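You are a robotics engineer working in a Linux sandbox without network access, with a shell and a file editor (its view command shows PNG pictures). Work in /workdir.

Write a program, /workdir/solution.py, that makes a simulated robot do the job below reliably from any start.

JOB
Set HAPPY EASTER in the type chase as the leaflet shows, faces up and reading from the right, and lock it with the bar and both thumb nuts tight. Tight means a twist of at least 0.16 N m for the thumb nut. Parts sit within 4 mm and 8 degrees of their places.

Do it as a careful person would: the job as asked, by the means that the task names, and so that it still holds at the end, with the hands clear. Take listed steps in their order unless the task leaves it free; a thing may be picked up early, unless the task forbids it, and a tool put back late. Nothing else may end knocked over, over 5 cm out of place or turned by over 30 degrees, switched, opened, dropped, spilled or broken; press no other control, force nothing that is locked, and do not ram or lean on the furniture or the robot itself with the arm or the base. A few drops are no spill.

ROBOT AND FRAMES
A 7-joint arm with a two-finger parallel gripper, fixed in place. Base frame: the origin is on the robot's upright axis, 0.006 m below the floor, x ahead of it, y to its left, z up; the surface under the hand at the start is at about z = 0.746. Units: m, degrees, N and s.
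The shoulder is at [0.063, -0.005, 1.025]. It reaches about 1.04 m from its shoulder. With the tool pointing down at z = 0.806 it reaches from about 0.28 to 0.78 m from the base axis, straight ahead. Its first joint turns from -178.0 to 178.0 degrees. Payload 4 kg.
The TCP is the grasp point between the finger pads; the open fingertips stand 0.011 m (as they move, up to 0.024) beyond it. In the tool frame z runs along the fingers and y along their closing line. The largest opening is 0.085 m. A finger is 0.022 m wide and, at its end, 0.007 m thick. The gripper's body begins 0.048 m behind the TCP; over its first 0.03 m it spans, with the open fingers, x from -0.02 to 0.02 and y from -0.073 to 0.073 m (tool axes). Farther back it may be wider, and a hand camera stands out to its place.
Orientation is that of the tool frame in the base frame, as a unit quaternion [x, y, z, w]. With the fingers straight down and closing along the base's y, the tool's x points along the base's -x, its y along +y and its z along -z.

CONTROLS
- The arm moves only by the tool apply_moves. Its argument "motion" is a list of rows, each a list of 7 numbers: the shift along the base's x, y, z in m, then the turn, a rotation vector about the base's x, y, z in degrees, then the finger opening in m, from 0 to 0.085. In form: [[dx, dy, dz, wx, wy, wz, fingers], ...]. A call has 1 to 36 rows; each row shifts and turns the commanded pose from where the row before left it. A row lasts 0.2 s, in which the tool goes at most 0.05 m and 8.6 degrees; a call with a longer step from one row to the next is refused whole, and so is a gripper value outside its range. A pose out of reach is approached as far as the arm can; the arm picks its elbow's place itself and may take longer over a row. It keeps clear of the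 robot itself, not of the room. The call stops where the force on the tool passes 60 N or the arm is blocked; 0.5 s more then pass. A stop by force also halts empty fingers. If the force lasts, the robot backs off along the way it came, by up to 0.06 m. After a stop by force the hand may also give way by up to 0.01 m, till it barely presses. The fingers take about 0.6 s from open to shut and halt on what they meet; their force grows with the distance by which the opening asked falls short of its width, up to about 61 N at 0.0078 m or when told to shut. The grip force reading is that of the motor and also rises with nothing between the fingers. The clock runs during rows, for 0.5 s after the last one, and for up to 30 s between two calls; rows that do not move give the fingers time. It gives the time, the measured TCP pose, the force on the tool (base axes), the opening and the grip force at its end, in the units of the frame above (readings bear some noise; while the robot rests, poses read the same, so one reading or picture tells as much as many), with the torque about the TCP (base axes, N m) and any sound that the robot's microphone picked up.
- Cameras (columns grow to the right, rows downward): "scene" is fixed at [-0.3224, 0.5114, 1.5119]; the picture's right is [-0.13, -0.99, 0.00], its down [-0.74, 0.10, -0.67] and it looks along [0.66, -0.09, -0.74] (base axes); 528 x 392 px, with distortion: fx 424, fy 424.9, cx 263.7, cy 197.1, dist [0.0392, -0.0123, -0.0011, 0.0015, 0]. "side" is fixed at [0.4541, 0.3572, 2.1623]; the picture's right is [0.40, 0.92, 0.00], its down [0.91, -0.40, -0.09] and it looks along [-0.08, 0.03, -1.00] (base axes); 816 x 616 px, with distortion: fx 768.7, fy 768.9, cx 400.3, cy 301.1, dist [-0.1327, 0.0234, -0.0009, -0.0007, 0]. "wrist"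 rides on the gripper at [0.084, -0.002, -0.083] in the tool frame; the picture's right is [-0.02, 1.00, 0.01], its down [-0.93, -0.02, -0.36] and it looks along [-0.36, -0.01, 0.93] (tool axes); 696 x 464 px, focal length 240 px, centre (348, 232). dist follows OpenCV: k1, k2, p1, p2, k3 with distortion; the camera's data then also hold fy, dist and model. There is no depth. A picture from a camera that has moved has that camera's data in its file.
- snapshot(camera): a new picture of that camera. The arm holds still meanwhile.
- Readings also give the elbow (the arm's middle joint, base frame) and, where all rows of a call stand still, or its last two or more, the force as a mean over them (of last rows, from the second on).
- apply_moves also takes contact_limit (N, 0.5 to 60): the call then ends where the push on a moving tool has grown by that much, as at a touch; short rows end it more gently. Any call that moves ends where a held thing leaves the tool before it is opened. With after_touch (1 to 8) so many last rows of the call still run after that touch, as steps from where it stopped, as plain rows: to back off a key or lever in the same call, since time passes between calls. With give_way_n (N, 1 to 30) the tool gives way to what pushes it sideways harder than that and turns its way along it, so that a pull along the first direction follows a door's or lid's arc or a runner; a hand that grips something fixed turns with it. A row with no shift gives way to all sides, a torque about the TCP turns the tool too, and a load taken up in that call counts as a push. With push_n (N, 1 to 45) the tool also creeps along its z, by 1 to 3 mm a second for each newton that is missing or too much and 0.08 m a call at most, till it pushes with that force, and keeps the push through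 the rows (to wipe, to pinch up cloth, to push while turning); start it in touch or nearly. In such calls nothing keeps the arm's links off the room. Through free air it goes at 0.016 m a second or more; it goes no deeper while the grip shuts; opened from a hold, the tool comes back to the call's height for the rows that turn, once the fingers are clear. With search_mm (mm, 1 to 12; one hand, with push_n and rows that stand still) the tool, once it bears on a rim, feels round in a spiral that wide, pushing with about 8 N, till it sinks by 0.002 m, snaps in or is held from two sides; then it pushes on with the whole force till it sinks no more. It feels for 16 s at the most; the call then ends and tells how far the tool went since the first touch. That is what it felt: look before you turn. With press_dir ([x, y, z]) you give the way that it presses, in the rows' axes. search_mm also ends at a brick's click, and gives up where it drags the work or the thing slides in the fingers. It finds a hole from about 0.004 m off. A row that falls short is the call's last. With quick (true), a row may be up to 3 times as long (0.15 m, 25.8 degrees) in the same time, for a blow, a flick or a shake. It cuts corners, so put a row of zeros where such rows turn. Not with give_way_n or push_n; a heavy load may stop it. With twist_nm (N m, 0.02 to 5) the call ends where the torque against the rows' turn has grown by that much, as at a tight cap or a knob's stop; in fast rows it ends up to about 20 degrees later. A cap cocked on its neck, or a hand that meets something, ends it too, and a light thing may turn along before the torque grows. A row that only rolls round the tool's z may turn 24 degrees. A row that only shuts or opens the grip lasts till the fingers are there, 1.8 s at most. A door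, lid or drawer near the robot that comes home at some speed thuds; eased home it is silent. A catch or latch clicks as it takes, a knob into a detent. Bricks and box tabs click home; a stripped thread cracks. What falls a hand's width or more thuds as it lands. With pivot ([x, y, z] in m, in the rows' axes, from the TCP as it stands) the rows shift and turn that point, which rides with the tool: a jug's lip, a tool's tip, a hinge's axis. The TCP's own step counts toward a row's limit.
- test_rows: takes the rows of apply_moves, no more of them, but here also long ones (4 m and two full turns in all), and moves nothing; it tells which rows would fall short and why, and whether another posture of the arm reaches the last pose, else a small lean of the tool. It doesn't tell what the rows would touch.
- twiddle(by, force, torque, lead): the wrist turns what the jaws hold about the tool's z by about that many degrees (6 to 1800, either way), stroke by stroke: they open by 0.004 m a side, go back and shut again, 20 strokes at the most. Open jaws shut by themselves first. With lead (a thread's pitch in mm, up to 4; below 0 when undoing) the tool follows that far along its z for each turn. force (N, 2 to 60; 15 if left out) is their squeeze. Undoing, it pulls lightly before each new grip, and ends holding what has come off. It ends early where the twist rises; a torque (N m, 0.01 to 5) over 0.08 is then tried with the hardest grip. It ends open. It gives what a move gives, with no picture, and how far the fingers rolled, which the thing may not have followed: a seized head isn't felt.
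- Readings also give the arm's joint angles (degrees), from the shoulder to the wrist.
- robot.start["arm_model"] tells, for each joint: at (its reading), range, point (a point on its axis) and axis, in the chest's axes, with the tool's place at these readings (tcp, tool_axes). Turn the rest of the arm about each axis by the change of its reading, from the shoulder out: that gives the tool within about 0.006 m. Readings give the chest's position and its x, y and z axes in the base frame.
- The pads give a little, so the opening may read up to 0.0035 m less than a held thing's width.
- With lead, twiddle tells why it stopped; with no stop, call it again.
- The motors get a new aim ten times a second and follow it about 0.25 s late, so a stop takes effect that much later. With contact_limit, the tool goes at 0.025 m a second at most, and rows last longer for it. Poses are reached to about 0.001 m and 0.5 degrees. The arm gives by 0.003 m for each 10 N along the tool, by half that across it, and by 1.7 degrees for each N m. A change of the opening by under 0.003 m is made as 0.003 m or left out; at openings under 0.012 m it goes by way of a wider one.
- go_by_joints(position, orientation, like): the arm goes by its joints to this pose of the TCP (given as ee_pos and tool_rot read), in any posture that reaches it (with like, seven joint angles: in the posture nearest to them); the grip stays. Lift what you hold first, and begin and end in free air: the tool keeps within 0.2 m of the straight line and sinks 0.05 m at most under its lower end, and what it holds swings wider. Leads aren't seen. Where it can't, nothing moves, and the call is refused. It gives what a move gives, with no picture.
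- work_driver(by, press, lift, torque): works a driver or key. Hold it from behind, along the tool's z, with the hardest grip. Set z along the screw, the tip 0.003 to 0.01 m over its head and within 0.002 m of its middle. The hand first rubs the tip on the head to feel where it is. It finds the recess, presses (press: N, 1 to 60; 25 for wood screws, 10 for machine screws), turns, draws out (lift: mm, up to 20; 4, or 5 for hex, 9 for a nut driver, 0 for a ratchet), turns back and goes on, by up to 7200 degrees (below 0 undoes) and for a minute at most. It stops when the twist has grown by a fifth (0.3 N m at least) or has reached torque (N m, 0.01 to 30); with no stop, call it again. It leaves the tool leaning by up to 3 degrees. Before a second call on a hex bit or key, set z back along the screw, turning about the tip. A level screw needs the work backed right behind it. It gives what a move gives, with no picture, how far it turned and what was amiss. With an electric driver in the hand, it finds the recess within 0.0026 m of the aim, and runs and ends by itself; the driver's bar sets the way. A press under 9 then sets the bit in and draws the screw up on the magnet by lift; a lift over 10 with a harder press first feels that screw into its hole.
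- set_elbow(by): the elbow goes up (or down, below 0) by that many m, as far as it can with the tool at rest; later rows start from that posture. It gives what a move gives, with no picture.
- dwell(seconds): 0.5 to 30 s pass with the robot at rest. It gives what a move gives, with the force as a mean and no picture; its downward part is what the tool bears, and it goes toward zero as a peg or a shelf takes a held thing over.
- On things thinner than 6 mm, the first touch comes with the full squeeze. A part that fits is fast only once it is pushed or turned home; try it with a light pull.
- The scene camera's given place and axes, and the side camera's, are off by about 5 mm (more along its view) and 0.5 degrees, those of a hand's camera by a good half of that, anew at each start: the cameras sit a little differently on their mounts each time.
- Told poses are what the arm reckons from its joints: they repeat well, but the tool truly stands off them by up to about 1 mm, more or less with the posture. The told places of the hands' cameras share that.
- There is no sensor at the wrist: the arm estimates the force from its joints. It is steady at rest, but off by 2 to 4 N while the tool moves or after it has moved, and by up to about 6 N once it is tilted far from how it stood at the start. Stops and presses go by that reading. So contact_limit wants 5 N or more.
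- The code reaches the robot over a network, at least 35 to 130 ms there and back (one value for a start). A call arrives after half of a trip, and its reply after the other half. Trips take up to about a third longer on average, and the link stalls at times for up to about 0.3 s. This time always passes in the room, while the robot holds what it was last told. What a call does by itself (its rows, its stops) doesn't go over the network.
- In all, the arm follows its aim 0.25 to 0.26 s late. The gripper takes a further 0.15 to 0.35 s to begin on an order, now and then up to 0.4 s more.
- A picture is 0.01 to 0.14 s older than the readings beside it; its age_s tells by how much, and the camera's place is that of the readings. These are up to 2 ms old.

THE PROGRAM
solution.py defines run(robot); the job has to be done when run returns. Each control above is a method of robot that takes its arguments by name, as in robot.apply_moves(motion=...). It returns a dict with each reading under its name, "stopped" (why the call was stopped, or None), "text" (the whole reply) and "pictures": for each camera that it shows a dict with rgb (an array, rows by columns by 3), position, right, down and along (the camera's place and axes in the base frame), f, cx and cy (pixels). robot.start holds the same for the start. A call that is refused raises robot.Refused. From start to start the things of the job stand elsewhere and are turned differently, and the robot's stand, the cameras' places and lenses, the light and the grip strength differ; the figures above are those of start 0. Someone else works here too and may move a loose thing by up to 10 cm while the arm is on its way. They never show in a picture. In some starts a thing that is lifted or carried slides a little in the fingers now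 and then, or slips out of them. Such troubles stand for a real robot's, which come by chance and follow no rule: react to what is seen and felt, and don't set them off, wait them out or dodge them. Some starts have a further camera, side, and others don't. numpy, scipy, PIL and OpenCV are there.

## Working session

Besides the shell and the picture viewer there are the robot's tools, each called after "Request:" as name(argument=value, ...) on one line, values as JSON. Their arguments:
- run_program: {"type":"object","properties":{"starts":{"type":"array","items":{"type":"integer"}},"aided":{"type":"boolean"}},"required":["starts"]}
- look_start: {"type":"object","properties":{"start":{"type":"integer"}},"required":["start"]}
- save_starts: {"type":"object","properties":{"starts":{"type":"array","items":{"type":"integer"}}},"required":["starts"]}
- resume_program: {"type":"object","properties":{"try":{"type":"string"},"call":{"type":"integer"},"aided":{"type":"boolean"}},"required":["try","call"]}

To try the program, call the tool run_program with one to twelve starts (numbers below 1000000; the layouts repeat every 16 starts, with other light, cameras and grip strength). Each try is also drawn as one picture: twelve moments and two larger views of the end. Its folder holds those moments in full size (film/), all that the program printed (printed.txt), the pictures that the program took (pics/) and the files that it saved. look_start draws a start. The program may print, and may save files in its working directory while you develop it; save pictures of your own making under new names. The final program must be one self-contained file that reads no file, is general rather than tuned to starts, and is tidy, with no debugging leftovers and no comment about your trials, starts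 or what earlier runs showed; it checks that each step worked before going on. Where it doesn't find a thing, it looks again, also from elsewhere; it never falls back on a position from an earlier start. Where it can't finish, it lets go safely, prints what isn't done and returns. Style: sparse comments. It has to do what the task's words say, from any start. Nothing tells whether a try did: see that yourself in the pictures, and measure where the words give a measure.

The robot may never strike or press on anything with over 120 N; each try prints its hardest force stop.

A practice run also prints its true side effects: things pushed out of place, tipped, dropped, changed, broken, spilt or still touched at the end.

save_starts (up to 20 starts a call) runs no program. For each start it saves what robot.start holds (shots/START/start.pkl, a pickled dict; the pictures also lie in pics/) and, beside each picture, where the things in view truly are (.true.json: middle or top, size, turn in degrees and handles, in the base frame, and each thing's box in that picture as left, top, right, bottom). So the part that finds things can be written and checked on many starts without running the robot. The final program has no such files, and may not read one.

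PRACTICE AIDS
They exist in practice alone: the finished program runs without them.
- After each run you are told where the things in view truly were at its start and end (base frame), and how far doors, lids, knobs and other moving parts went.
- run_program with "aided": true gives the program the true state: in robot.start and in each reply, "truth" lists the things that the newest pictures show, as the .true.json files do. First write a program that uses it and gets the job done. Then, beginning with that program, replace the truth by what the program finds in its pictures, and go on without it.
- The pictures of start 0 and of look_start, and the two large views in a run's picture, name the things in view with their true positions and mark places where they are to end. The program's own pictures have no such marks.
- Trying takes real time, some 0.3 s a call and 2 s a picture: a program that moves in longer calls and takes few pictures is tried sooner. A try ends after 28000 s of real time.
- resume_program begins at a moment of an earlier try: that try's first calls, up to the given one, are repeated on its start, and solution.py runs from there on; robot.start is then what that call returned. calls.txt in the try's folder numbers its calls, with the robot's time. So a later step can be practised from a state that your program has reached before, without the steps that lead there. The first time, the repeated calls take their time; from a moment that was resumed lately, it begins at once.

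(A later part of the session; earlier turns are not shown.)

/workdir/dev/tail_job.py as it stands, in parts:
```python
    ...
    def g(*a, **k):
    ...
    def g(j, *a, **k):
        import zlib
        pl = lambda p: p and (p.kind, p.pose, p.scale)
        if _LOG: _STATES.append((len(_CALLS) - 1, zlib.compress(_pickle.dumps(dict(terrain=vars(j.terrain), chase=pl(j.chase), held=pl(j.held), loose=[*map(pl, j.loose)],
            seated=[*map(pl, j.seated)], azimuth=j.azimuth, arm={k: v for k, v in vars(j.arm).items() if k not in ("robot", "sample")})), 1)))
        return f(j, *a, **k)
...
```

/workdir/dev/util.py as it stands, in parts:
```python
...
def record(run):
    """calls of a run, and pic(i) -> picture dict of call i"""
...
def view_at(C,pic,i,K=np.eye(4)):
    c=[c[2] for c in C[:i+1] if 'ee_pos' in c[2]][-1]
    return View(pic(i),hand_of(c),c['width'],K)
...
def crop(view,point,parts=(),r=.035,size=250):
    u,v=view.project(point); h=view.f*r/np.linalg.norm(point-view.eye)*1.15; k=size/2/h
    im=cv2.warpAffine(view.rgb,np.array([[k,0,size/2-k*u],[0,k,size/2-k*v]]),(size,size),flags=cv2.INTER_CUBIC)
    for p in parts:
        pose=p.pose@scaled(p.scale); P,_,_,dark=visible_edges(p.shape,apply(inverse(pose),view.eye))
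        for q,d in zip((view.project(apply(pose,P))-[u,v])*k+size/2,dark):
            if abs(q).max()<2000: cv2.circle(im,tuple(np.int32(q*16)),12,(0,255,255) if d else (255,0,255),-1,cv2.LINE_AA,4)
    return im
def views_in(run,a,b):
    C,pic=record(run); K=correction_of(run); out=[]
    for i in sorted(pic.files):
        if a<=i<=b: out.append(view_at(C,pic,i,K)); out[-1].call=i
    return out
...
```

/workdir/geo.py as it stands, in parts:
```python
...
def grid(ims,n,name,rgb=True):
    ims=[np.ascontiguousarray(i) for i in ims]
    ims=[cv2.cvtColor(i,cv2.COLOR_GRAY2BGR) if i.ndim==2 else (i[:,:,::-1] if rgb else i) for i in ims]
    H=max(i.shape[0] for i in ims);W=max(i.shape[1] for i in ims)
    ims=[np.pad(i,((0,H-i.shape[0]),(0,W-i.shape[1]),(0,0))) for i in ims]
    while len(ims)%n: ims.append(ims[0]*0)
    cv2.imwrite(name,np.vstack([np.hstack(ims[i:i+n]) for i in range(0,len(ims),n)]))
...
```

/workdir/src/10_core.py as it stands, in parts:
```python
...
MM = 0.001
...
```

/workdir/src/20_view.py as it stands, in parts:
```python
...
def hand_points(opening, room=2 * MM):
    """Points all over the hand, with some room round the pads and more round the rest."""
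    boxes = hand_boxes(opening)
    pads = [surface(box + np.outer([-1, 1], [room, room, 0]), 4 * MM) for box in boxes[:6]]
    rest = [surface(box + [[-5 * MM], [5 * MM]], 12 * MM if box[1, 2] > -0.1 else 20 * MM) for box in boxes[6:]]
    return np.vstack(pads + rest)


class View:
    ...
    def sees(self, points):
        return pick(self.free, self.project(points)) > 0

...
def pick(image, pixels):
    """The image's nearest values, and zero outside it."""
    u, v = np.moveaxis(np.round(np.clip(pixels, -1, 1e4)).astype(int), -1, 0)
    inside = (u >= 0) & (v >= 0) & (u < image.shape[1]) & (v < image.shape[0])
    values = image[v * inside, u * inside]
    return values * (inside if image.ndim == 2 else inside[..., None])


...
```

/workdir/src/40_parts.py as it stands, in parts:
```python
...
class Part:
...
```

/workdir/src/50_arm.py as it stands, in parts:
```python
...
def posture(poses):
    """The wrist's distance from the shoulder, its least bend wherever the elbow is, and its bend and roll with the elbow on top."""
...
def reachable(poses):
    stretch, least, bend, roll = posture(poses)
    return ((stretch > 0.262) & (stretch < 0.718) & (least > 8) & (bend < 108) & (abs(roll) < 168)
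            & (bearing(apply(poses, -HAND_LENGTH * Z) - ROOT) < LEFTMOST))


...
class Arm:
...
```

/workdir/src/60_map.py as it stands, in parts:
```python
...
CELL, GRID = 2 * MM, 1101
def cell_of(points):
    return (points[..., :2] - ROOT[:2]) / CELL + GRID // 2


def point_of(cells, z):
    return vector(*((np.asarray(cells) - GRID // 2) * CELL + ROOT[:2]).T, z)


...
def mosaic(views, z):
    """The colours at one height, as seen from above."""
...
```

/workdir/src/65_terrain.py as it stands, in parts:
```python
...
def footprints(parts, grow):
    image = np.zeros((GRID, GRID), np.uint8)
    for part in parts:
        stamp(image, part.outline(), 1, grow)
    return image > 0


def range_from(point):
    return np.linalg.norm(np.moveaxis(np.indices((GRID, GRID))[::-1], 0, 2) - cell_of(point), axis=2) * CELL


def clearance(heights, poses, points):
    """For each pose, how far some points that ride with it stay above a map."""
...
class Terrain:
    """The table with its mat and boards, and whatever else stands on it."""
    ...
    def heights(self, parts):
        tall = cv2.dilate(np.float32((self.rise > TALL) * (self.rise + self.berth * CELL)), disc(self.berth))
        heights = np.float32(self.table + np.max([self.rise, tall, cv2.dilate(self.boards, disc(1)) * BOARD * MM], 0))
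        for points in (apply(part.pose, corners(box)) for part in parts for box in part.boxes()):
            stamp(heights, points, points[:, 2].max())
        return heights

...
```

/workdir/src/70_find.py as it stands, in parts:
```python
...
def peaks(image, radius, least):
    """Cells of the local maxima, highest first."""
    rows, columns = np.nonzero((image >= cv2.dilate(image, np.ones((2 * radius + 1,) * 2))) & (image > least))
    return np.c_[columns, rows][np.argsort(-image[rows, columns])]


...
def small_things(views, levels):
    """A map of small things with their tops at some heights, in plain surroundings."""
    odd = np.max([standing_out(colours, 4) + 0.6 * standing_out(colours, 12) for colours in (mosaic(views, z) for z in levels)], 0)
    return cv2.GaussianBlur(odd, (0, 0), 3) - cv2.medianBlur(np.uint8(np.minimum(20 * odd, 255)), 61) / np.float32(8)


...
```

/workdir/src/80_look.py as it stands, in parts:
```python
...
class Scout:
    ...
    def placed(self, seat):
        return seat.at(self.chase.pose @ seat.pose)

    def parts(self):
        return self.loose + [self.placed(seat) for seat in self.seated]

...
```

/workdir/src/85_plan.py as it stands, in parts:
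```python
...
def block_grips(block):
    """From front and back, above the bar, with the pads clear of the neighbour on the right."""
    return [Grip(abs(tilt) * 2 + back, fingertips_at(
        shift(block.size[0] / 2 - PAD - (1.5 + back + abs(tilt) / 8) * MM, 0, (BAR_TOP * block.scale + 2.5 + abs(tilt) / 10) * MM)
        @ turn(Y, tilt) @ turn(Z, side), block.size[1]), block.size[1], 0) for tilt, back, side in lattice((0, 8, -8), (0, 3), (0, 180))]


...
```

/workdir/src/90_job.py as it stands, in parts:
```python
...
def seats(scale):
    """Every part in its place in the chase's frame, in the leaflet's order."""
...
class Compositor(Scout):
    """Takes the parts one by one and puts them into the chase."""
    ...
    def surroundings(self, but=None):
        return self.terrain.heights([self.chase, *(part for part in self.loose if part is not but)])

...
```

```bash
cd /workdir; cut -c1-170 runs/034_start70000/log.txt | grep -v "recover" | tail -32; echo; grep -v "   fit \|recover\|   held\|in_place" runs/034_start70006/log.txt | cut -c1-170 | awk '/install E/{f=1} f' | awk '!/identify/ || /-> E/' | head -70; ls dev
```

```text
[146]    set_elbow ['by'] None [1.2, -0.1, -0.1] 
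[150]   identify [916 260 761] False -> None 
[150]   take_stock [435 503 763] 0.8 -> None ({'A': 1}, ['N', 'B', 'block'])
[150] install bar(0.0 0.0 0.0 yaw 0.0 tilt 0.0) s0.00 t=319
[150] take bar(605.6 325.0 753.6 yaw -51.8 tilt 0.6) s0.98 grip(c6 w25 r14 lean0) t=319
[152]     fit bar ok s0.99 [-0.3 -0.2  0.1  0.1  0.1 -0. ]
[156]     held bar s1.00 [-0.1 -0.3  0.1 -0.  -1.  -0.1] w24.7
[156] put_in bar(0.0 0.0 0.0 yaw 0.0 tilt 0.0) s0.00 t=332
[158]     fit chase ok s0.80 [ 0.1  0.   0.2 -0.   0.   0.1]
[158]     held bar s0.97 [-0.  -0.1  0.1 -0.  -0.   0. ] w24.7
[159]    apply_moves ['contact_limit'] row 12: touch [0.8, 0.5, 0.0] 
[161]   lower [  53  627  778 -154    0    0] 0.004115 -> None [ 1.98 -6.86 -1.86]
[164]     fit chase NO s0.14 [ 0.5 -1.4 -0.  -0.   0.   0. ]
[164]     fit bar NO s0.13 [ 0.4 -0.2 -0.  -0.1  0.2  0.8]
[164]   in_place bar(0.0 0.0 0.0 yaw 0.0 tilt 0.0) s0.00 -> False 
[164] find_chase_again  t=360
[174]     fit chase ok s0.83 [ 2.1 -5.8  0.2 -0.   0.   2.9]
[174]     fit bar ok s0.90 [ 0.1 -0.6 -0.8 -0.1 -0.6  0.2]
[174]   in_place bar(0.0 0.0 0.0 yaw 0.0 tilt 0.0) s0.00 -> True 
[174]   advance bar(0.0 0.0 0.0 yaw 0.0 tilt 0.0) s0.00 bar(605.6 325.0 753.6 yaw 128.2 tilt 0.6) s0.98 -> None True
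[174] install daisy(58.7 25.4 0.0 yaw 0.0 tilt 0.0) s0.00 t=375
[174] !! advance daisy(58.7 25.4 0.0 yaw 0.0 tilt 0.0) s0.00 daisy(651.4 426.1 745.6 yaw 137.2 tilt 0.0) s0.96 there is no room to put it in
[174] !! advance daisy(58.7 25.4 0.0 yaw 0.0 tilt 0.0) s0.00 daisy(651.4 426.1 745.6 yaw 137.2 tilt 0.0) s0.96 there is no room to put it in
[174] !! advance daisy(58.7 25.4 0.0 yaw 0.0 tilt 0.0) s0.00 daisy(651.4 426.1 745.6 yaw 137.2 tilt 0.0) s0.96 there is no room to put it in
[174] !! advance daisy(58.7 25.4 0.0 yaw 0.0 tilt 0.0) s0.00 daisy(255.0 823.1 745.9 yaw -57.9 tilt 0.0) s0.96 there is no room to put it in
[174] !! advance daisy(58.7 25.4 0.0 yaw 0.0 tilt 0.0) s0.00 daisy(255.0 823.1 745.9 yaw -57.9 tilt 0.0) s0.96 there is no room to put it in
[174] !! advance daisy(58.7 25.4 0.0 yaw 0.0 tilt 0.0) s0.00 daisy(255.0 823.1 745.9 yaw -57.9 tilt 0.0) s0.96 there is no room to put it in
[174] !! advance daisy(58.7 25.4 0.0 yaw 0.0 tilt 0.0) s0.00 daisy(651.4 426.1 745.6 yaw 137.2 tilt 0.0) s0.96 there is no room to put it in
[174] !! advance daisy(58.7 25.4 0.0 yaw 0.0 tilt 0.0) s0.00 daisy(651.4 426.1 745.6 yaw 137.2 tilt 0.0) s0.96 there is no room to put it in
[174] !! install daisy(58.7 25.4 0.0 yaw 0.0 tilt 0.0) s0.00 daisy: there is no room to put it in
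[177]    go_by_joints [] None [-0.2, -0.7, -1.0] 
[177] real 366.676 cpu 107.625

[418] install E(57.6 -25.2 0.0 yaw 0.0 tilt 0.0) s0.00 t=771
[418] take E(246.9 627.1 748.2 yaw 165.1 tilt 0.0) s0.90 grip(c3 w25 r14 lean0) t=771
[424] put_in E(57.6 -25.2 0.0 yaw 0.0 tilt 0.0) s0.00 t=782
[427]   lower [ 49 519 792  -6   0   0] 0.004084 -> None [ 0.7   0.36 -0.59]
[431]   advance E(57.6 -25.2 0.0 yaw 0.0 tilt 0.0) s0.00 E(246.9 627.1 748.2 yaw 165.1 tilt 0.0) s0.90 -> None True
[431] install A(38.6 -25.2 0.0 yaw 0.0 tilt 0.0) s0.00 t=794
[431] overview  t=794
[433]    go_by_joints [] None [-0.7, 0.8, -0.8] 
[477] search [341 380 765] 0.9 t=837
[478]    set_elbow ['by'] None [1.4, 1.5, -3.3] 
[481]    set_elbow ['by'] None [-1.6, -0.5, -1.7] 
[485] !! look_at [ 26 634 763] there is no place to look from
[509] !! look_at [147 917 762] there is no place to look from
[509] !! look_at [147 917 762] there is no place to look from
[513]   take_stock [341 380 765] 0.9 -> None ({'A': 1}, ['N', 'B'])
[517] !! look_at [ 24 641 783] there is no place to look from
[519] search_chase  t=980
[519] find_chase_again  t=980
[561] search [341 380 763] 0.22 t=1097
[567] !! look_at [364 543 758] there is no place to look from
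[573]   take_stock [341 380 763] 0.22 -> None ({'A': 1}, ['N', 'B'])
[573] overview  t=1120
[575]    go_by_joints [] None [-0.1, -0.3, -2.1] 
[619] search [341 380 765] 0.9 t=1176
[620]    set_elbow ['by'] None [0.4, 0.5, -2.0] 
[623]    set_elbow ['by'] None [-1.0, 0.8, -1.4] 
[655]   take_stock [341 380 765] 0.9 -> None ({'A': 1}, ['N', 'B'])
[655] search_chase  t=1278
[655] find_chase_again  t=1278
[664]    set_elbow ['by'] None [-0.7, 0.5, 1.0] 
[667]    set_elbow ['by'] None [-2.0, 0.2, -2.8] 
[696]    set_elbow ['by'] None [-2.0, 2.9, -3.6] 
[698] search [341 380 763] 0.22 t=1388
[699]    set_elbow ['by'] None [-1.8, 0.6, -1.7] 
[705] !! look_at [439 484 756] there is no place to look from
[711] !! look_at [438 478 759] there is no place to look from
[715]   take_stock [341 380 763] 0.22 -> None ({'A': 1}, ['N', 'B'])
[715] overview  t=1436
[717]    go_by_joints [] None [-0.5, 1.5, -3.2] 
[761] search [341 380 765] 0.9 t=1494
[762]    set_elbow ['by'] None [-0.4, 1.7, -2.5] 
[765]    set_elbow ['by'] None [-1.4, -0.1, -1.9] 
[769] !! look_at [ 26 634 763] there is no place to look from
[785]    set_elbow ['by'] None [-1.6, 1.8, -1.4] 
[790]    set_elbow ['by'] None [-0.7, -0.3, -2.6] 
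[798]   take_stock [341 380 765] 0.9 -> None ({'A': 1}, ['N', 'B'])
[798] search_chase  t=1609
[798] find_chase_again  t=1609
[840] search [341 380 763] 0.22 t=1714
[848]   take_stock [341 380 763] 0.22 -> None ({'A': 1}, ['N', 'B'])
[848] overview  t=1728
[850]    go_by_joints [] None [-1.3, 1.2, -1.5] 
[894] search [341 380 765] 0.9 t=1773
[895]    set_elbow ['by'] None [0.1, 2.4, -0.2] 
[898]    set_elbow ['by'] None [-2.6, 0.6, -0.9] 
[902] !! look_at [ 26 634 763] there is no place to look from
[926]   take_stock [341 380 765] 0.9 -> None ({'A': 1}, ['N', 'B'])
[926] search_chase  t=1872
[926] find_chase_again  t=1872
[963]    set_elbow ['by'] None [-2.5, 1.7, -1.6] 
[975] search [341 380 763] 0.22 t=2004
[981] !! look_at [428 488 765] there is no place to look from
[985]   take_stock [341 380 763] 0.22 -> None ({'A': 1}, ['N', 'B'])
[985] overview  t=2024
[987]    go_by_joints [] None [-1.5, 0.8, 0.2] 
[1031] search [341 380 765] 0.9 t=2078
[1032]    set_elbow ['by'] None [-2.4, 0.8, -0.9] 
[1035]    set_elbow ['by'] None [-1.0, 0.1, -1.9] 
[1039] !! look_at [ 26 634 763] there is no place to look from
[1067]   take_stock [341 380 765] 0.9 -> None ({'A': 1}, ['N', 'B'])
an.sh
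auto.pkl
cal2.pkl
ch.sh
clutter.py
drift.py
drops.py
ed.py
f.sh
faces.py
fit.py
fitchase.py
fitstat.py
geofit.py
glyphs.py
ident.py
jt.py
judge.py
knurl.py
nutfit.py
pads.py
pic.py
replay.py
resume.txt
s1.py
sbn.py
sol_022.py
sol_027.py
sol_029.py
sol_032.py
sol_033.py
sum.sh
t1.py
t10.py
t2.py
t3.py
t4.py
t5.py
t6.py
t7.py
t8.py
t9.py
tail_chaos.py
tail_exp1.py
tail_exp2.py
tail_exp3.py
tail_job.py
tail_log.py
tail_resume.py
tw.py
unused.py
util.py
```

```bash
cd /workdir && sed -n 70,120p dev/util.py; cat dev/ident.py dev/pic.py dev/tail_resume.py dev/ed.py
```

```text
def views_in(run,a,b):
    C,pic=record(run); K=correction_of(run); out=[]
    for i in sorted(pic.files):
        if a<=i<=b: out.append(view_at(C,pic,i,K)); out[-1].call=i
    return out
LAYOUTS=['022_start128','024_start17','023_start18','026_start19','026_start20','023_start21','026_start22','020_start119','020_start120','020_start121','026_start26',*['022_start%d'%s for s in range(123,128)]]
"""python3 -m dev.ident RUN call... : redo an identify on the recorded views"""
from dev.replay import *
import re
def cases(run):
    L=open(f'/workdir/runs/{run}/log.txt').read().split('\n'); prev=0; out={}
    for l in L:
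        m=re.match(r'\[(\d+)\]\s+identify \[(.*?)\] (\w+) -> (.*)',l)
        if m: out[int(m[1])+sum(int(k)==int(m[1]) for k in out)/10]=(prev,np.array(m[2].split(),float)*MM,m[3]=='True',m[4])
        m=re.match(r'\[(\d+)\]',l)
        if m and '!!' not in l: prev=int(m[1])
    cal=[l for l in L if 'calibrate' in l and 'True' in l][0]
    z=float(re.search(r'chase\(\S+ \S+ (\S+)',cal)[1]); sc=float(re.findall(r'[\d.]+',cal)[-1])
    return out,(z-PLATE)*MM,sc
def redo(run,call,cs=None):
    cs,table,sc=cs or cases(run); prev,mid,th,was=cs[call]
    V=views_in(run,prev-8,call); new=[v for v in V if v.call>prev]
    j=Scout(None,0); j.terrain=Terrain(table,None); j.chase=Part('chase',np.eye(4),sc); j.views=[v for v in V if v.call<=prev and v.opening>.07]
    def look_at(*a,**k):
        if not new: raise Mishap('no more')
        j.views.append(new.pop(0)); return j.views[-1]
    j.look_at=look_at
    try: p=j.identify(mid,th)
    except Mishap: p=None
    return p,mid,[v for v in j.views+new if v.sees(mid)][-6:],was,sc,table
if __name__=='__main__':
    ims=[]; run=None
    for a in sys.argv[1:]:
        if 'start' in a: run=a; continue
        p,mid,V,was,sc,table=redo(run,float(a))
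        print(a,'was',was,'now',p and (p.kind,np.round(origin(p.pose)/MM,1),round(float(p.tilt)),round(float(p.share),2),np.round(p.scale/sc,3)),'table',round(table/MM,1))
        ims+=[crop(v,p.centre if p else mid,[p] if p else [],.022,190) for v in V]+[np.zeros((190,190,3),np.uint8)]*(6-len(V))
    grid(ims,6,'v/a.jpg')
from dev.util import *
C,pic=record(sys.argv[1]); ims=[]
for a in sys.argv[2:]:
    i=max(k for k in pic.files if k<=int(a)); im=pic(i)['rgb']; cv2.putText(im,str(i),(5,455),0,.7,(255,255,0),2); ims.append(im)
grid(ims,min(2,len(ims)),'/workdir/v/a.jpg')

def _resumed(robot):
    import zlib
    name, call, count = open("/workdir/dev/resume.txt").read().split()
    s = _pickle.loads(zlib.decompress([x for x in _pickle.load(open(f"/workdir/runs/{name}/states.pkl", "rb")) if x[0] <= int(call)][-1][1]))
    robot.start = robot.dwell(seconds=0.5)
    j = Compositor(Arm(robot), s["azimuth"]); j.arm.correction = s["arm"]["correction"]
    j.terrain = Terrain.__new__(Terrain); vars(j.terrain).update(s["terrain"])
    j.chase, j.loose = Part(*s["chase"]), [Part(*p[:3]) for p in s["loose"]]
    for p in j.loose: p.share = 0.9
    places = seats(j.chase.scale); j.seated, j.stock = places[:len(s["seated"])], list(j.loose)
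    try:
        for seat in places[len(j.seated):][:int(count)]: j.install(seat)
        j.inspect(); print("done"); j.withdraw()
    except Mishap as e: print("Stopped", e)
    finally: _pickle.dump((_FITS, j.arm.correction), open("fits.pkl", "wb")); _pickle.dump(_STATES, open("states.pkl", "wb"))
run = _recorded(_resumed)
def sub(path,*pairs):
    p='/workdir/'+(path if '/' in path else 'src/'+[f for f in __import__('os').listdir('/workdir/src') if f.startswith(path)][0]); s=open(p).read()
    for a,b in zip(pairs[::2],pairs[1::2]):
        assert s.count(a)==1,(s.count(a),a[:80]); s=s.replace(a,b)
    open(p,'w').write(s)
def redef(path,name,text):
    """replace a function or method by name"""
    import re
    p='/workdir/src/'+[f for f in __import__('os').listdir('/workdir/src') if f.startswith(path)][0]; L=open(p).read().split('\n')
    i=[i for i,l in enumerate(L) if re.match(r'\s*def %s\('%name,l) and len(l)-len(l.lstrip())<=4]; assert len(i)==1,(name,i); i=i[0]
    ind=len(L[i])-len(L[i].lstrip()); j=i+1
    while j<len(L) and (not L[j].strip() or len(L[j])-len(L[j].lstrip())>ind): j+=1
    while not L[j-1].strip(): j-=1
    if not text:
        while j<len(L)-1 and not L[j].strip(): j+=1
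    L[i:j]=text.strip('\n').split('\n') if text else []
    open(p,'w').write('\n'.join(L))
```

```bash
cd /workdir && grep "identify\|!!\|calibrate" runs/034_start70006/log.txt | cut -c1-130 | head -48; echo; grep "identify\|!!\|calibrate" runs/034_start70000/log.txt | cut -c1-130 | head -28
```

```text
[66]   calibrate  -> True (array([ 3.59,  1.09, -3.79,  0.05, -0.07,  0.33]), 'chase(341.5 380.8 753.6 yaw 43.7 tilt 0.0) s0.00', 
[70]   identify [460  44 763] True -> nut(459.0 44.5 747.7 yaw -0.1 tilt 0.0) s0.86 
[72]   identify [564 122 763] True -> Y(562.0 124.7 755.7 yaw -11.9 tilt 0.0) s0.87 
[76]   identify [494 128 763] True -> nut(494.9 127.3 755.3 yaw 0.9 tilt 0.0) s0.81 
[80]   identify [400 104 763] True -> H(400.1 103.8 748.8 yaw 49.2 tilt 0.0) s0.84 
[84]   identify [690 262 763] True -> P(694.2 262.7 747.7 yaw 99.8 tilt 0.0) s0.84 
[90]   identify [474 212 763] True -> None 
[92]   identify [348 158 763] True -> daisy(348.4 156.7 747.8 yaw -141.9 tilt 0.0) s0.94 
[96]   identify [568 382 763] True -> R(568.6 382.4 748.3 yaw -146.1 tilt 0.0) s0.85 
[106]   identify [202 422 763] True -> daisy(200.8 433.2 755.8 yaw -147.2 tilt 90.0) s0.86 
[110]   identify [230 506 763] True -> P(232.0 505.9 756.2 yaw 32.9 tilt 0.0) s0.87 
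[112]   identify [248 626 763] True -> E(246.9 627.1 748.2 yaw 165.1 tilt 0.0) s0.90 
[114]   identify [152 442 763] True -> T(142.8 448.7 756.2 yaw 57.0 tilt 0.0) s0.80 
[116]   identify [176 704 763] True -> E(175.3 706.7 748.1 yaw 41.3 tilt 0.0) s0.90 
[116]   identify [142 512 763] True -> N(136.2 515.8 756.5 yaw -42.1 tilt 0.0) s0.86 
[118]   identify [ 52 504 763] True -> B(48.2 506.6 756.4 yaw -38.4 tilt 0.0) s0.84 
[124] !! look_at [ 26 634 763] there is no place to look from
[128]   identify [ 26 634 763] True -> egg(42.9 632.5 763.3 yaw -53.4 tilt 57.5) s0.60 
[128]   identify [ 10 580 763] True -> egg(7.4 582.4 755.9 yaw 102.7 tilt 0.0) s0.88 
[130]   identify [ 20 432 763] True -> S(15.1 433.3 748.0 yaw -137.1 tilt 0.0) s0.85 
[138]   identify [790 574 763] False -> None 
[142]   identify [ 40 878 763] False -> None 
[146]   identify [152 906 763] False -> None 
[146]   identify [120 862 763] False -> None 
[148]   identify [882 322 763] False -> None 
[152]   identify [224 864 763] False -> None 
[176] !! put_in bar(0.0 0.0 0.0 yaw 0.0 tilt 0.0) s0.00 it does not sit in its place
[227]   identify [343 549 764] True -> daisy(343.8 546.2 748.1 yaw -63.1 tilt 0.0) s0.92 
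[306]   identify [572 208 763] True -> A(572.5 210.2 756.2 yaw 85.5 tilt 0.0) s0.86 
[310] !! look_at [ 26 634 763] there is no place to look from
[316]   identify [ 26 634 763] True -> daisy(17.7 630.6 782.5 yaw 154.2 tilt 89.4) s0.59 
[320]   identify [ 42 878 763] False -> None 
[324]   identify [880 322 763] False -> None 
[329]   identify [122 862 763] False -> None 
[333]   identify [790 576 763] False -> None 
[337]   identify [886 196 763] False -> None 
[339]   identify [152 906 763] False -> None 
[485] !! look_at [ 26 634 763] there is no place to look from
[489]   identify [ 26 634 763] True -> None 
[493]   identify [882 322 763] False -> None 
[497]   identify [ 40 878 763] False -> None 
[499]   identify [120 862 763] False -> None 
[503]   identify [790 576 763] False -> None 
[509] !! look_at [147 917 762] there is no place to look from
[509] !! look_at [147 917 762] there is no place to look from
[509]   identify [146 912 763] False -> None 
[513]   identify [886 198 763] False -> None 
[517] !! look_at [ 24 641 783] there is no place to look from

[65]   calibrate  -> True (array([-0.76,  2.77,  6.05, -0.15,  0.24,  0.28]), 'chase(435.4 503.0 751.6 yaw -101.7 tilt 0.0) s0.00'
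[69]   identify [576 122 761] True -> A(575.7 123.5 754.2 yaw 1.0 tilt 0.0) s0.87 
[71]   identify [634 186 761] True -> nut(634.8 186.3 753.9 yaw 1.4 tilt 0.0) s0.85 
[79] !! look_at [926 330 761] there is no place to look from
[79] !! look_at [926 330 761] there is no place to look from
[79]   identify [926 330 761] True -> None 
[81]   identify [616 248 761] True -> nut(615.9 246.9 753.9 yaw 0.2 tilt 0.0) s0.75 
[83]   identify [520 218 761] True -> P(522.1 216.9 754.4 yaw 17.9 tilt 0.0) s0.87 
[87]   identify [652 426 761] True -> daisy(651.4 426.1 745.6 yaw 137.2 tilt 0.0) s0.96 
[93] !! look_at [738 630 761] there is no place to look from
[93]   identify [738 630 761] True -> daisy(736.7 639.6 762.8 yaw -8.4 tilt 50.0) s0.66 
[97] !! look_at [614 746 761] there is no place to look from
[97] !! look_at [614 746 761] there is no place to look from
[97] !! look_at [614 746 761] there is no place to look from
[97]   identify [614 746 761] True -> None 
[99]   identify [298 562 761] True -> Y(297.4 563.3 754.2 yaw -38.2 tilt 0.0) s0.88 
[101]   identify [358 716 761] True -> egg(359.3 719.9 746.2 yaw 110.6 tilt 0.0) s0.91 
[105]   identify [340 760 761] True -> E(341.5 763.0 745.8 yaw 28.6 tilt 0.0) s0.94 
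[105]   identify [304 676 761] True -> H(303.6 678.7 753.7 yaw -80.5 tilt 0.0) s0.91 
[107]   identify [248 616 761] True -> N(245.5 618.2 753.7 yaw -36.8 tilt 0.0) s0.85 
[109]   identify [216 586 761] True -> E(214.5 588.5 753.7 yaw 30.7 tilt 0.0) s0.93 
[113]   identify [254 822 761] True -> daisy(255.0 823.1 745.9 yaw -57.9 tilt 0.0) s0.96 
[117]   identify [156 598 761] True -> B(155.6 599.7 754.4 yaw -32.6 tilt 0.0) s0.86 
[119]   identify [128 696 761] True -> P(129.0 695.2 754.3 yaw 29.4 tilt 0.0) s0.90 
[123]   identify [ 26 636 761] True -> S(22.6 643.3 745.8 yaw 114.6 tilt 0.0) s0.82 
[131]   identify [846 490 761] False -> None 
[133]   identify [456 154 761] False -> R(455.9 153.3 746.0 yaw 32.7 tilt 0.0) s0.88 
[135]   identify [420 186 761] False -> T(419.4 185.5 746.0 yaw -70.0 tilt 0.0) s0.95 
```

```bash
cd /workdir && cat > dev/st.py <<'EOF'
"""state_of(run, call) -> Compositor without a robot; map_of(job) -> picture"""
from dev.util import *
import zlib,types
def state_of(run,call):
    S=pickle.load(open(f'/workdir/runs/{run}/states.pkl','rb'))
    s=pickle.loads(zlib.decompress([x for x in S if x[0]<=call][-1][1]))
    arm=Arm.__new__(Arm); vars(arm).update(s['arm']); C,pic=record(run); arm.sample=view_at(C,pic,sorted(pic.files)[1])
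    j=Compositor(arm,s['azimuth']); j.terrain=Terrain.__new__(Terrain); vars(j.terrain).update(s['terrain'])
    j.chase,j.loose=Part(*s['chase']),[Part(*p) for p in s['loose']]; j.seated=[Part(*p) for p in s['seated']]; j.held=s['held'] and Part(*s['held'])
    return j
def window(im,c,r,size):
    x,y=np.int32(cell_of(c)); r=int(r/CELL); k=size/2/r
    return cv2.warpAffine(im,np.array([[k,0,size/2-k*x],[0,-k,size/2+k*y]]),(size,size),flags=cv2.INTER_NEAREST)
def coloured(h,top=.3): return cv2.applyColorMap(np.uint8(np.clip(h/top,0,1)**.6*255),cv2.COLORMAP_TURBO)[...,::-1].copy()
EOF
cat > /tmp/a.py <<'EOF'
from dev.st import *
ims=[]
for run,call in (('034_start70000',174),('034_start70006',431)):
    j=state_of(run,call); V=views_in(run,3,47)
    m=np.uint8(mosaic(V,j.terrain.table+.015)); h=coloured(j.terrain.heights([j.chase,*j.parts()])-j.terrain.table)
    ims+=[window(x,j.chase.centre,.62,560) for x in (m,h)]
grid(ims,2,'v/a.jpg')
j=state_of('034_start70000',174)
for berth in (6,0):
  j.terrain.berth=berth; H=j.surroundings()
  for seat in seats(j.chase.scale)[1:-2]:
    p=j.placed(seat); g=block_grips(p); hands=p.pose@np.array([x.pose for x in g])
    print(berth,seat.kind,reachable(hands)*1,np.int32(clearance(H,hands,hand_points(g[0].width+.007))/MM))
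p=j.placed(seats(j.chase.scale)[1]); hands=p.pose@np.array([x.pose for x in block_grips(p)]); print(np.round(posture(hands),2))
EOF
PYTHONPATH=. python3 /tmp/a.py
```

```text
Traceback (most recent call last):
  File "/tmp/a.py", line 1, in <module>
    from dev.st import *
  File "/workdir/dev/st.py", line 2, in <module>
    from dev.util import *
  File "/workdir/dev/util.py", line 4, in <module>
    for _f in sorted(glob.glob('/workdir/src/*.py')): exec(compile(open(_f).read(),_f,'exec'))
                                                      ~~~~^^^^^^^^^^^^^^^^^^^^^^^^^^^^^^^^^^^^
  File "/workdir/src/10_core.py", line 8, in <module>
    import cv2
ModuleNotFoundError: No module named 'cv2'
```

View /workdir/v/a.jpg

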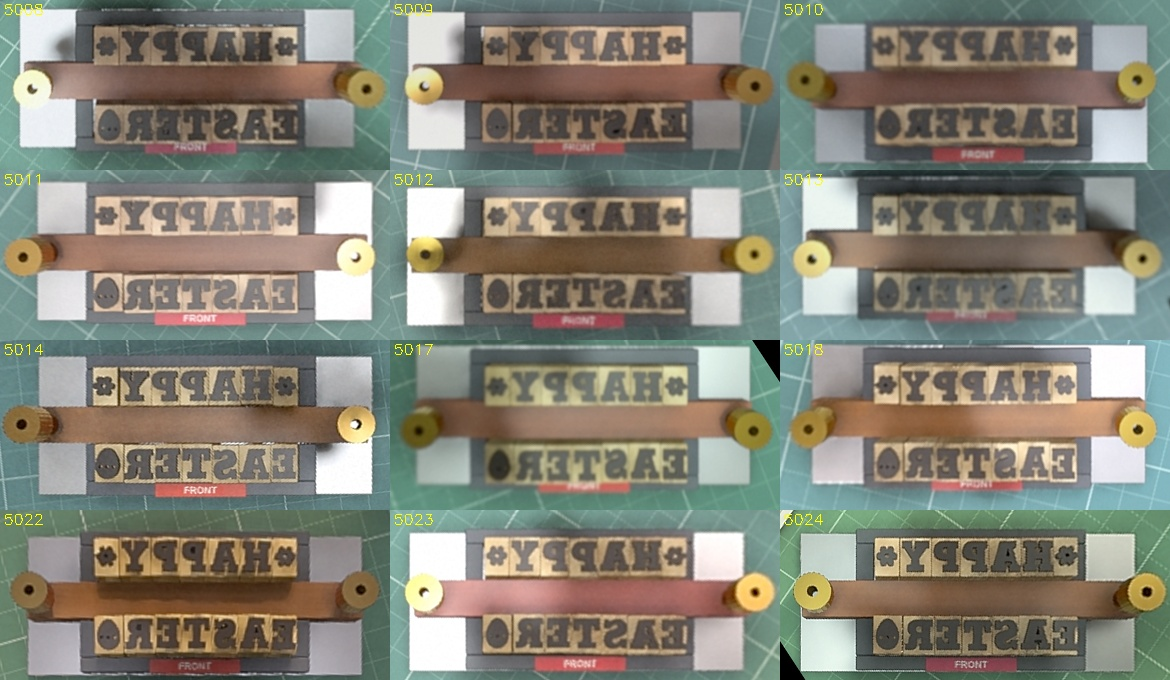

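```bash
cd /workdir && python3 - < /tmp/a.py
```

```text
6 daisy [1 1 1 1 1 1 1 1 1 1 1 1] [-8 -8 -8 -8 -9 -9 -9 -9 -7 -7 -7 -7]
6 H [1 1 1 1 1 1 1 1 1 1 1 1] [-8 -8  6  6 -9 -9  5  5 -5 -5  5  5]
6 A [1 1 1 1 1 1 1 1 1 1 1 1] [6 6 6 6 5 5 5 5 5 5 5 5]
6 P [1 1 1 1 1 1 1 1 1 1 1 1] [6 6 6 6 5 5 5 5 5 5 5 5]
6 P [1 1 1 1 1 1 1 1 1 1 1 1] [   6    6    6    6    5    5    5    5    5 -149    5 -167]
6 Y [1 1 1 1 1 1 1 1 1 1 0 0] [   6    6    6    6    5    5    5    5    5 -185    5 -185]
6 daisy [1 1 1 1 1 1 1 1 0 0 0 0] [   6 -171    6 -171    5    5    5    5    5 -185  -13 -185]
6 E [1 1 1 1 1 1 1 1 1 1 1 1] [6 6 6 6 5 5 5 5 5 5 5 5]
6 A [1 1 1 1 1 1 1 1 1 1 1 1] [6 6 6 6 5 5 5 5 5 5 5 5]
6 S [1 1 1 1 1 1 1 1 1 1 1 1] [6 6 6 6 5 5 5 5 5 5 5 5]
6 T [1 1 1 1 1 1 1 1 1 1 1 1] [6 6 6 6 5 5 5 5 5 5 5 5]
6 E [1 1 1 1 1 1 1 1 1 1 1 1] [6 6 6 6 5 5 5 5 5 5 5 5]
6 R [1 1 1 1 1 1 1 1 1 1 1 1] [6 6 6 6 5 5 5 5 5 5 5 5]
6 egg [1 1 1 1 1 1 1 1 1 1 1 1] [6 6 6 6 5 5 5 5 5 5 5 5]
0 daisy [1 1 1 1 1 1 1 1 1 1 1 1] [-8 -8 -8 -8 -9 -9 -9 -9 -7 -7 -7 -7]
0 H [1 1 1 1 1 1 1 1 1 1 1 1] [-8 -8  6  6 -9 -9  5  5 -5 -5  5  5]
0 A [1 1 1 1 1 1 1 1 1 1 1 1] [6 6 6 6 5 5 5 5 5 5 5 5]
0 P [1 1 1 1 1 1 1 1 1 1 1 1] [6 6 6 6 5 5 5 5 5 5 5 5]
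0 P [1 1 1 1 1 1 1 1 1 1 1 1] [6 6 6 6 5 5 5 5 5 5 5 5]
0 Y [1 1 1 1 1 1 1 1 1 1 0 0] [6 6 6 6 5 5 5 5 5 5 5 5]
0 daisy [1 1 1 1 1 1 1 1 0 0 0 0] [6 6 6 6 5 5 5 5 5 5 5 5]
0 E [1 1 1 1 1 1 1 1 1 1 1 1] [6 6 6 6 5 5 5 5 5 5 5 5]
0 A [1 1 1 1 1 1 1 1 1 1 1 1] [6 6 6 6 5 5 5 5 5 5 5 5]
0 S [1 1 1 1 1 1 1 1 1 1 1 1] [6 6 6 6 5 5 5 5 5 5 5 5]
0 T [1 1 1 1 1 1 1 1 1 1 1 1] [6 6 6 6 5 5 5 5 5 5 5 5]
0 E [1 1 1 1 1 1 1 1 1 1 1 1] [6 6 6 6 5 5 5 5 5 5 5 5]
0 R [1 1 1 1 1 1 1 1 1 1 1 1] [6 6 6 6 5 5 5 5 5 5 5 5]
0 egg [1 1 1 1 1 1 1 1 1 1 1 1] [6 6 6 6 5 5 5 5 5 5 5 5]
[[   0.6     0.6     0.6     0.6     0.56    0.56    0.56    0.56    0.64    0.64    0.64    0.64]
 [  54.8    54.8    55.19   55.19   42.6    42.6    42.93   42.93   67.91   67.91   68.38   68.38]
 [  54.8    54.8    55.19   55.19   42.81   42.81   43.13   43.13   68.     68.     68.47   68.47]
 [-146.82   33.18 -146.97   33.03 -139.46   40.54 -139.72   40.28 -151.07   28.93 -151.17   28.83]]
```

View /workdir/v/a.jpg

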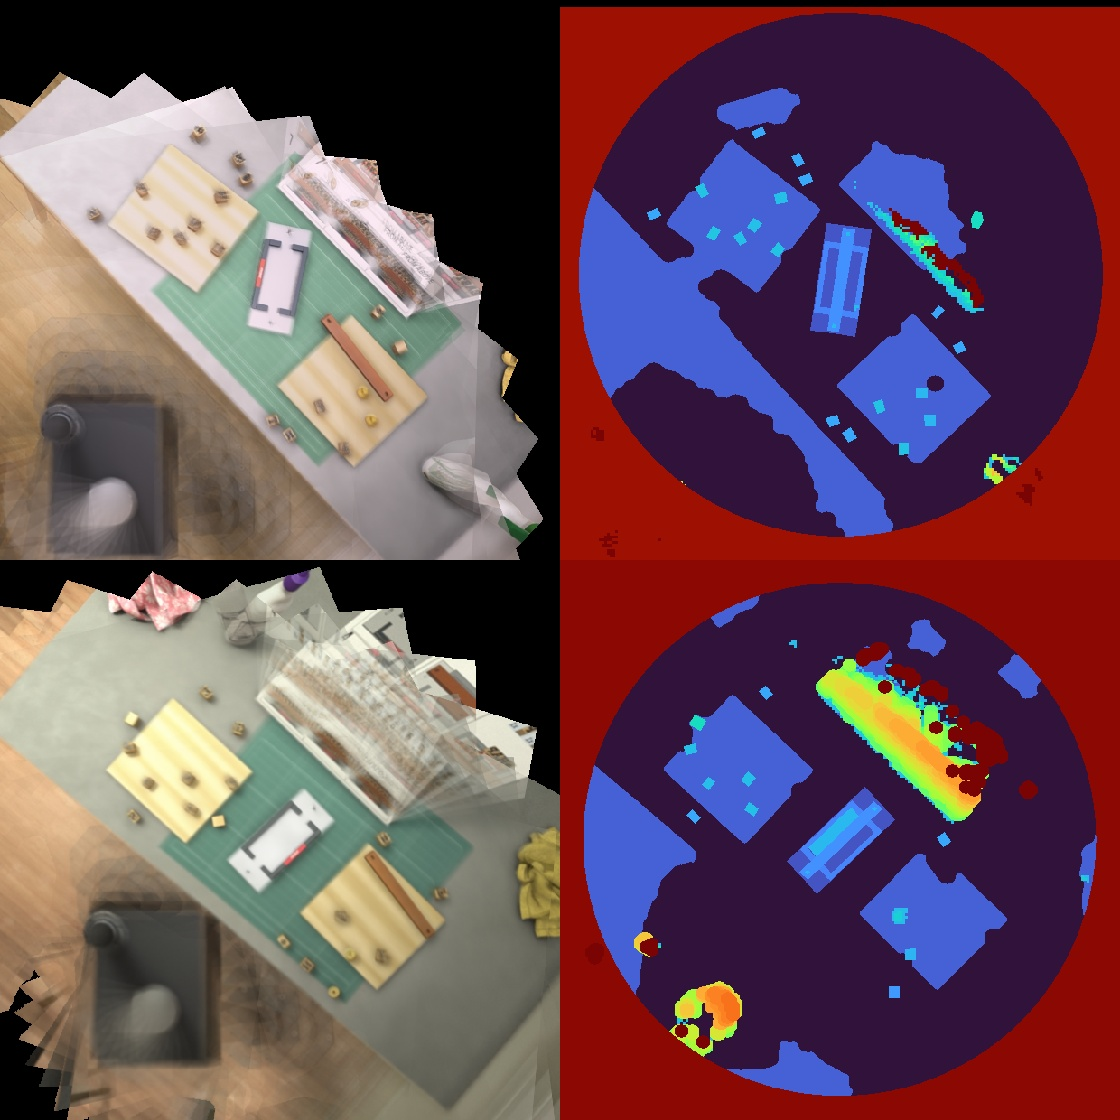

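```bash
cd /workdir; cat > /tmp/a.py <<'EOF'
from dev.st import *
run='034_start70006'; j=state_of(run,431); V=views_in(run,3,47); c=np.array([.01,.648,.758])
m=np.uint8(mosaic(V,j.terrain.table+.021)); s=small_things(V,j.terrain.table+np.array([.021,.029]))
ims=[window(x,c,.1,280) for x in (m,coloured(s,5))]
print(point_of(peaks(s*(range_from(c)<.05),6,.5),0),pick(s,peaks(s*(range_from(c)<.05),6,.5)))
ims+=[crop(v,c,[],.04,280) for v in views_in(run,119,128) if v.sees(c)][:6]
ims+=[np.zeros((280,280,3),np.uint8)]*(8-len(ims))
run='034_start70000'; c=np.array([.7,.347,.758]); ims+=[crop(v,c,[],.03,280) for v in views_in(run,136,150) if v.sees(c)][:4]
grid(ims,4,'v/a.jpg')
j=state_of(run,174); r=j.terrain.rise*footprints([j.chase],12); print(np.unique(r,return_counts=True))
EOF
python3 - < /tmp/a.py; grep "identify" runs/034_start70000/log.txt | tail -4 | cut -c1-140;  grep "identify.*-> A\|take A\|take block" runs/034_start70006/log.txt | cut -c1-140
```

```text
[[0.026 0.634 0.   ]] [3.2313]
(array([0.  , 0.03]), array([1212174,      27]))
[135]   identify [420 186 761] False -> T(419.4 185.5 746.0 yaw -70.0 tilt 0.0) s0.95 
[139]   identify [706 640 761] False -> None 
[145]   identify [692 342 761] False -> block(699.0 347.0 746.2 yaw 24.8 tilt 0.0) s0.96 
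[150]   identify [916 260 761] False -> None 
[306]   identify [572 208 763] True -> A(572.5 210.2 756.2 yaw 85.5 tilt 0.0) s0.86 
[339] take A(572.5 210.2 756.2 yaw 85.5 tilt 0.0) s0.86 grip(c4 w25 r14 lean0) t=638
[1299] take block(20.3 642.0 758.5 yaw 58.9 tilt 90.0) s0.87 grip(c-0 w24 r14 lean90) t=2693
[1323]   identify [261 442 758] True -> A(254.0 433.8 758.1 yaw -99.0 tilt 90.0) s0.79 
[1323] take A(254.0 433.8 758.1 yaw -99.0 tilt 90.0) s0.79 grip(c-1 w25 r14 lean60) t=2746
[1338]   identify [342 547 760] True -> A(342.2 547.4 747.5 yaw 159.6 tilt 0.0) s0.85 
[1338] take A(342.2 547.4 747.5 yaw 159.6 tilt 0.0) s0.85 grip(c6 w25 r14 lean0) t=2791
```

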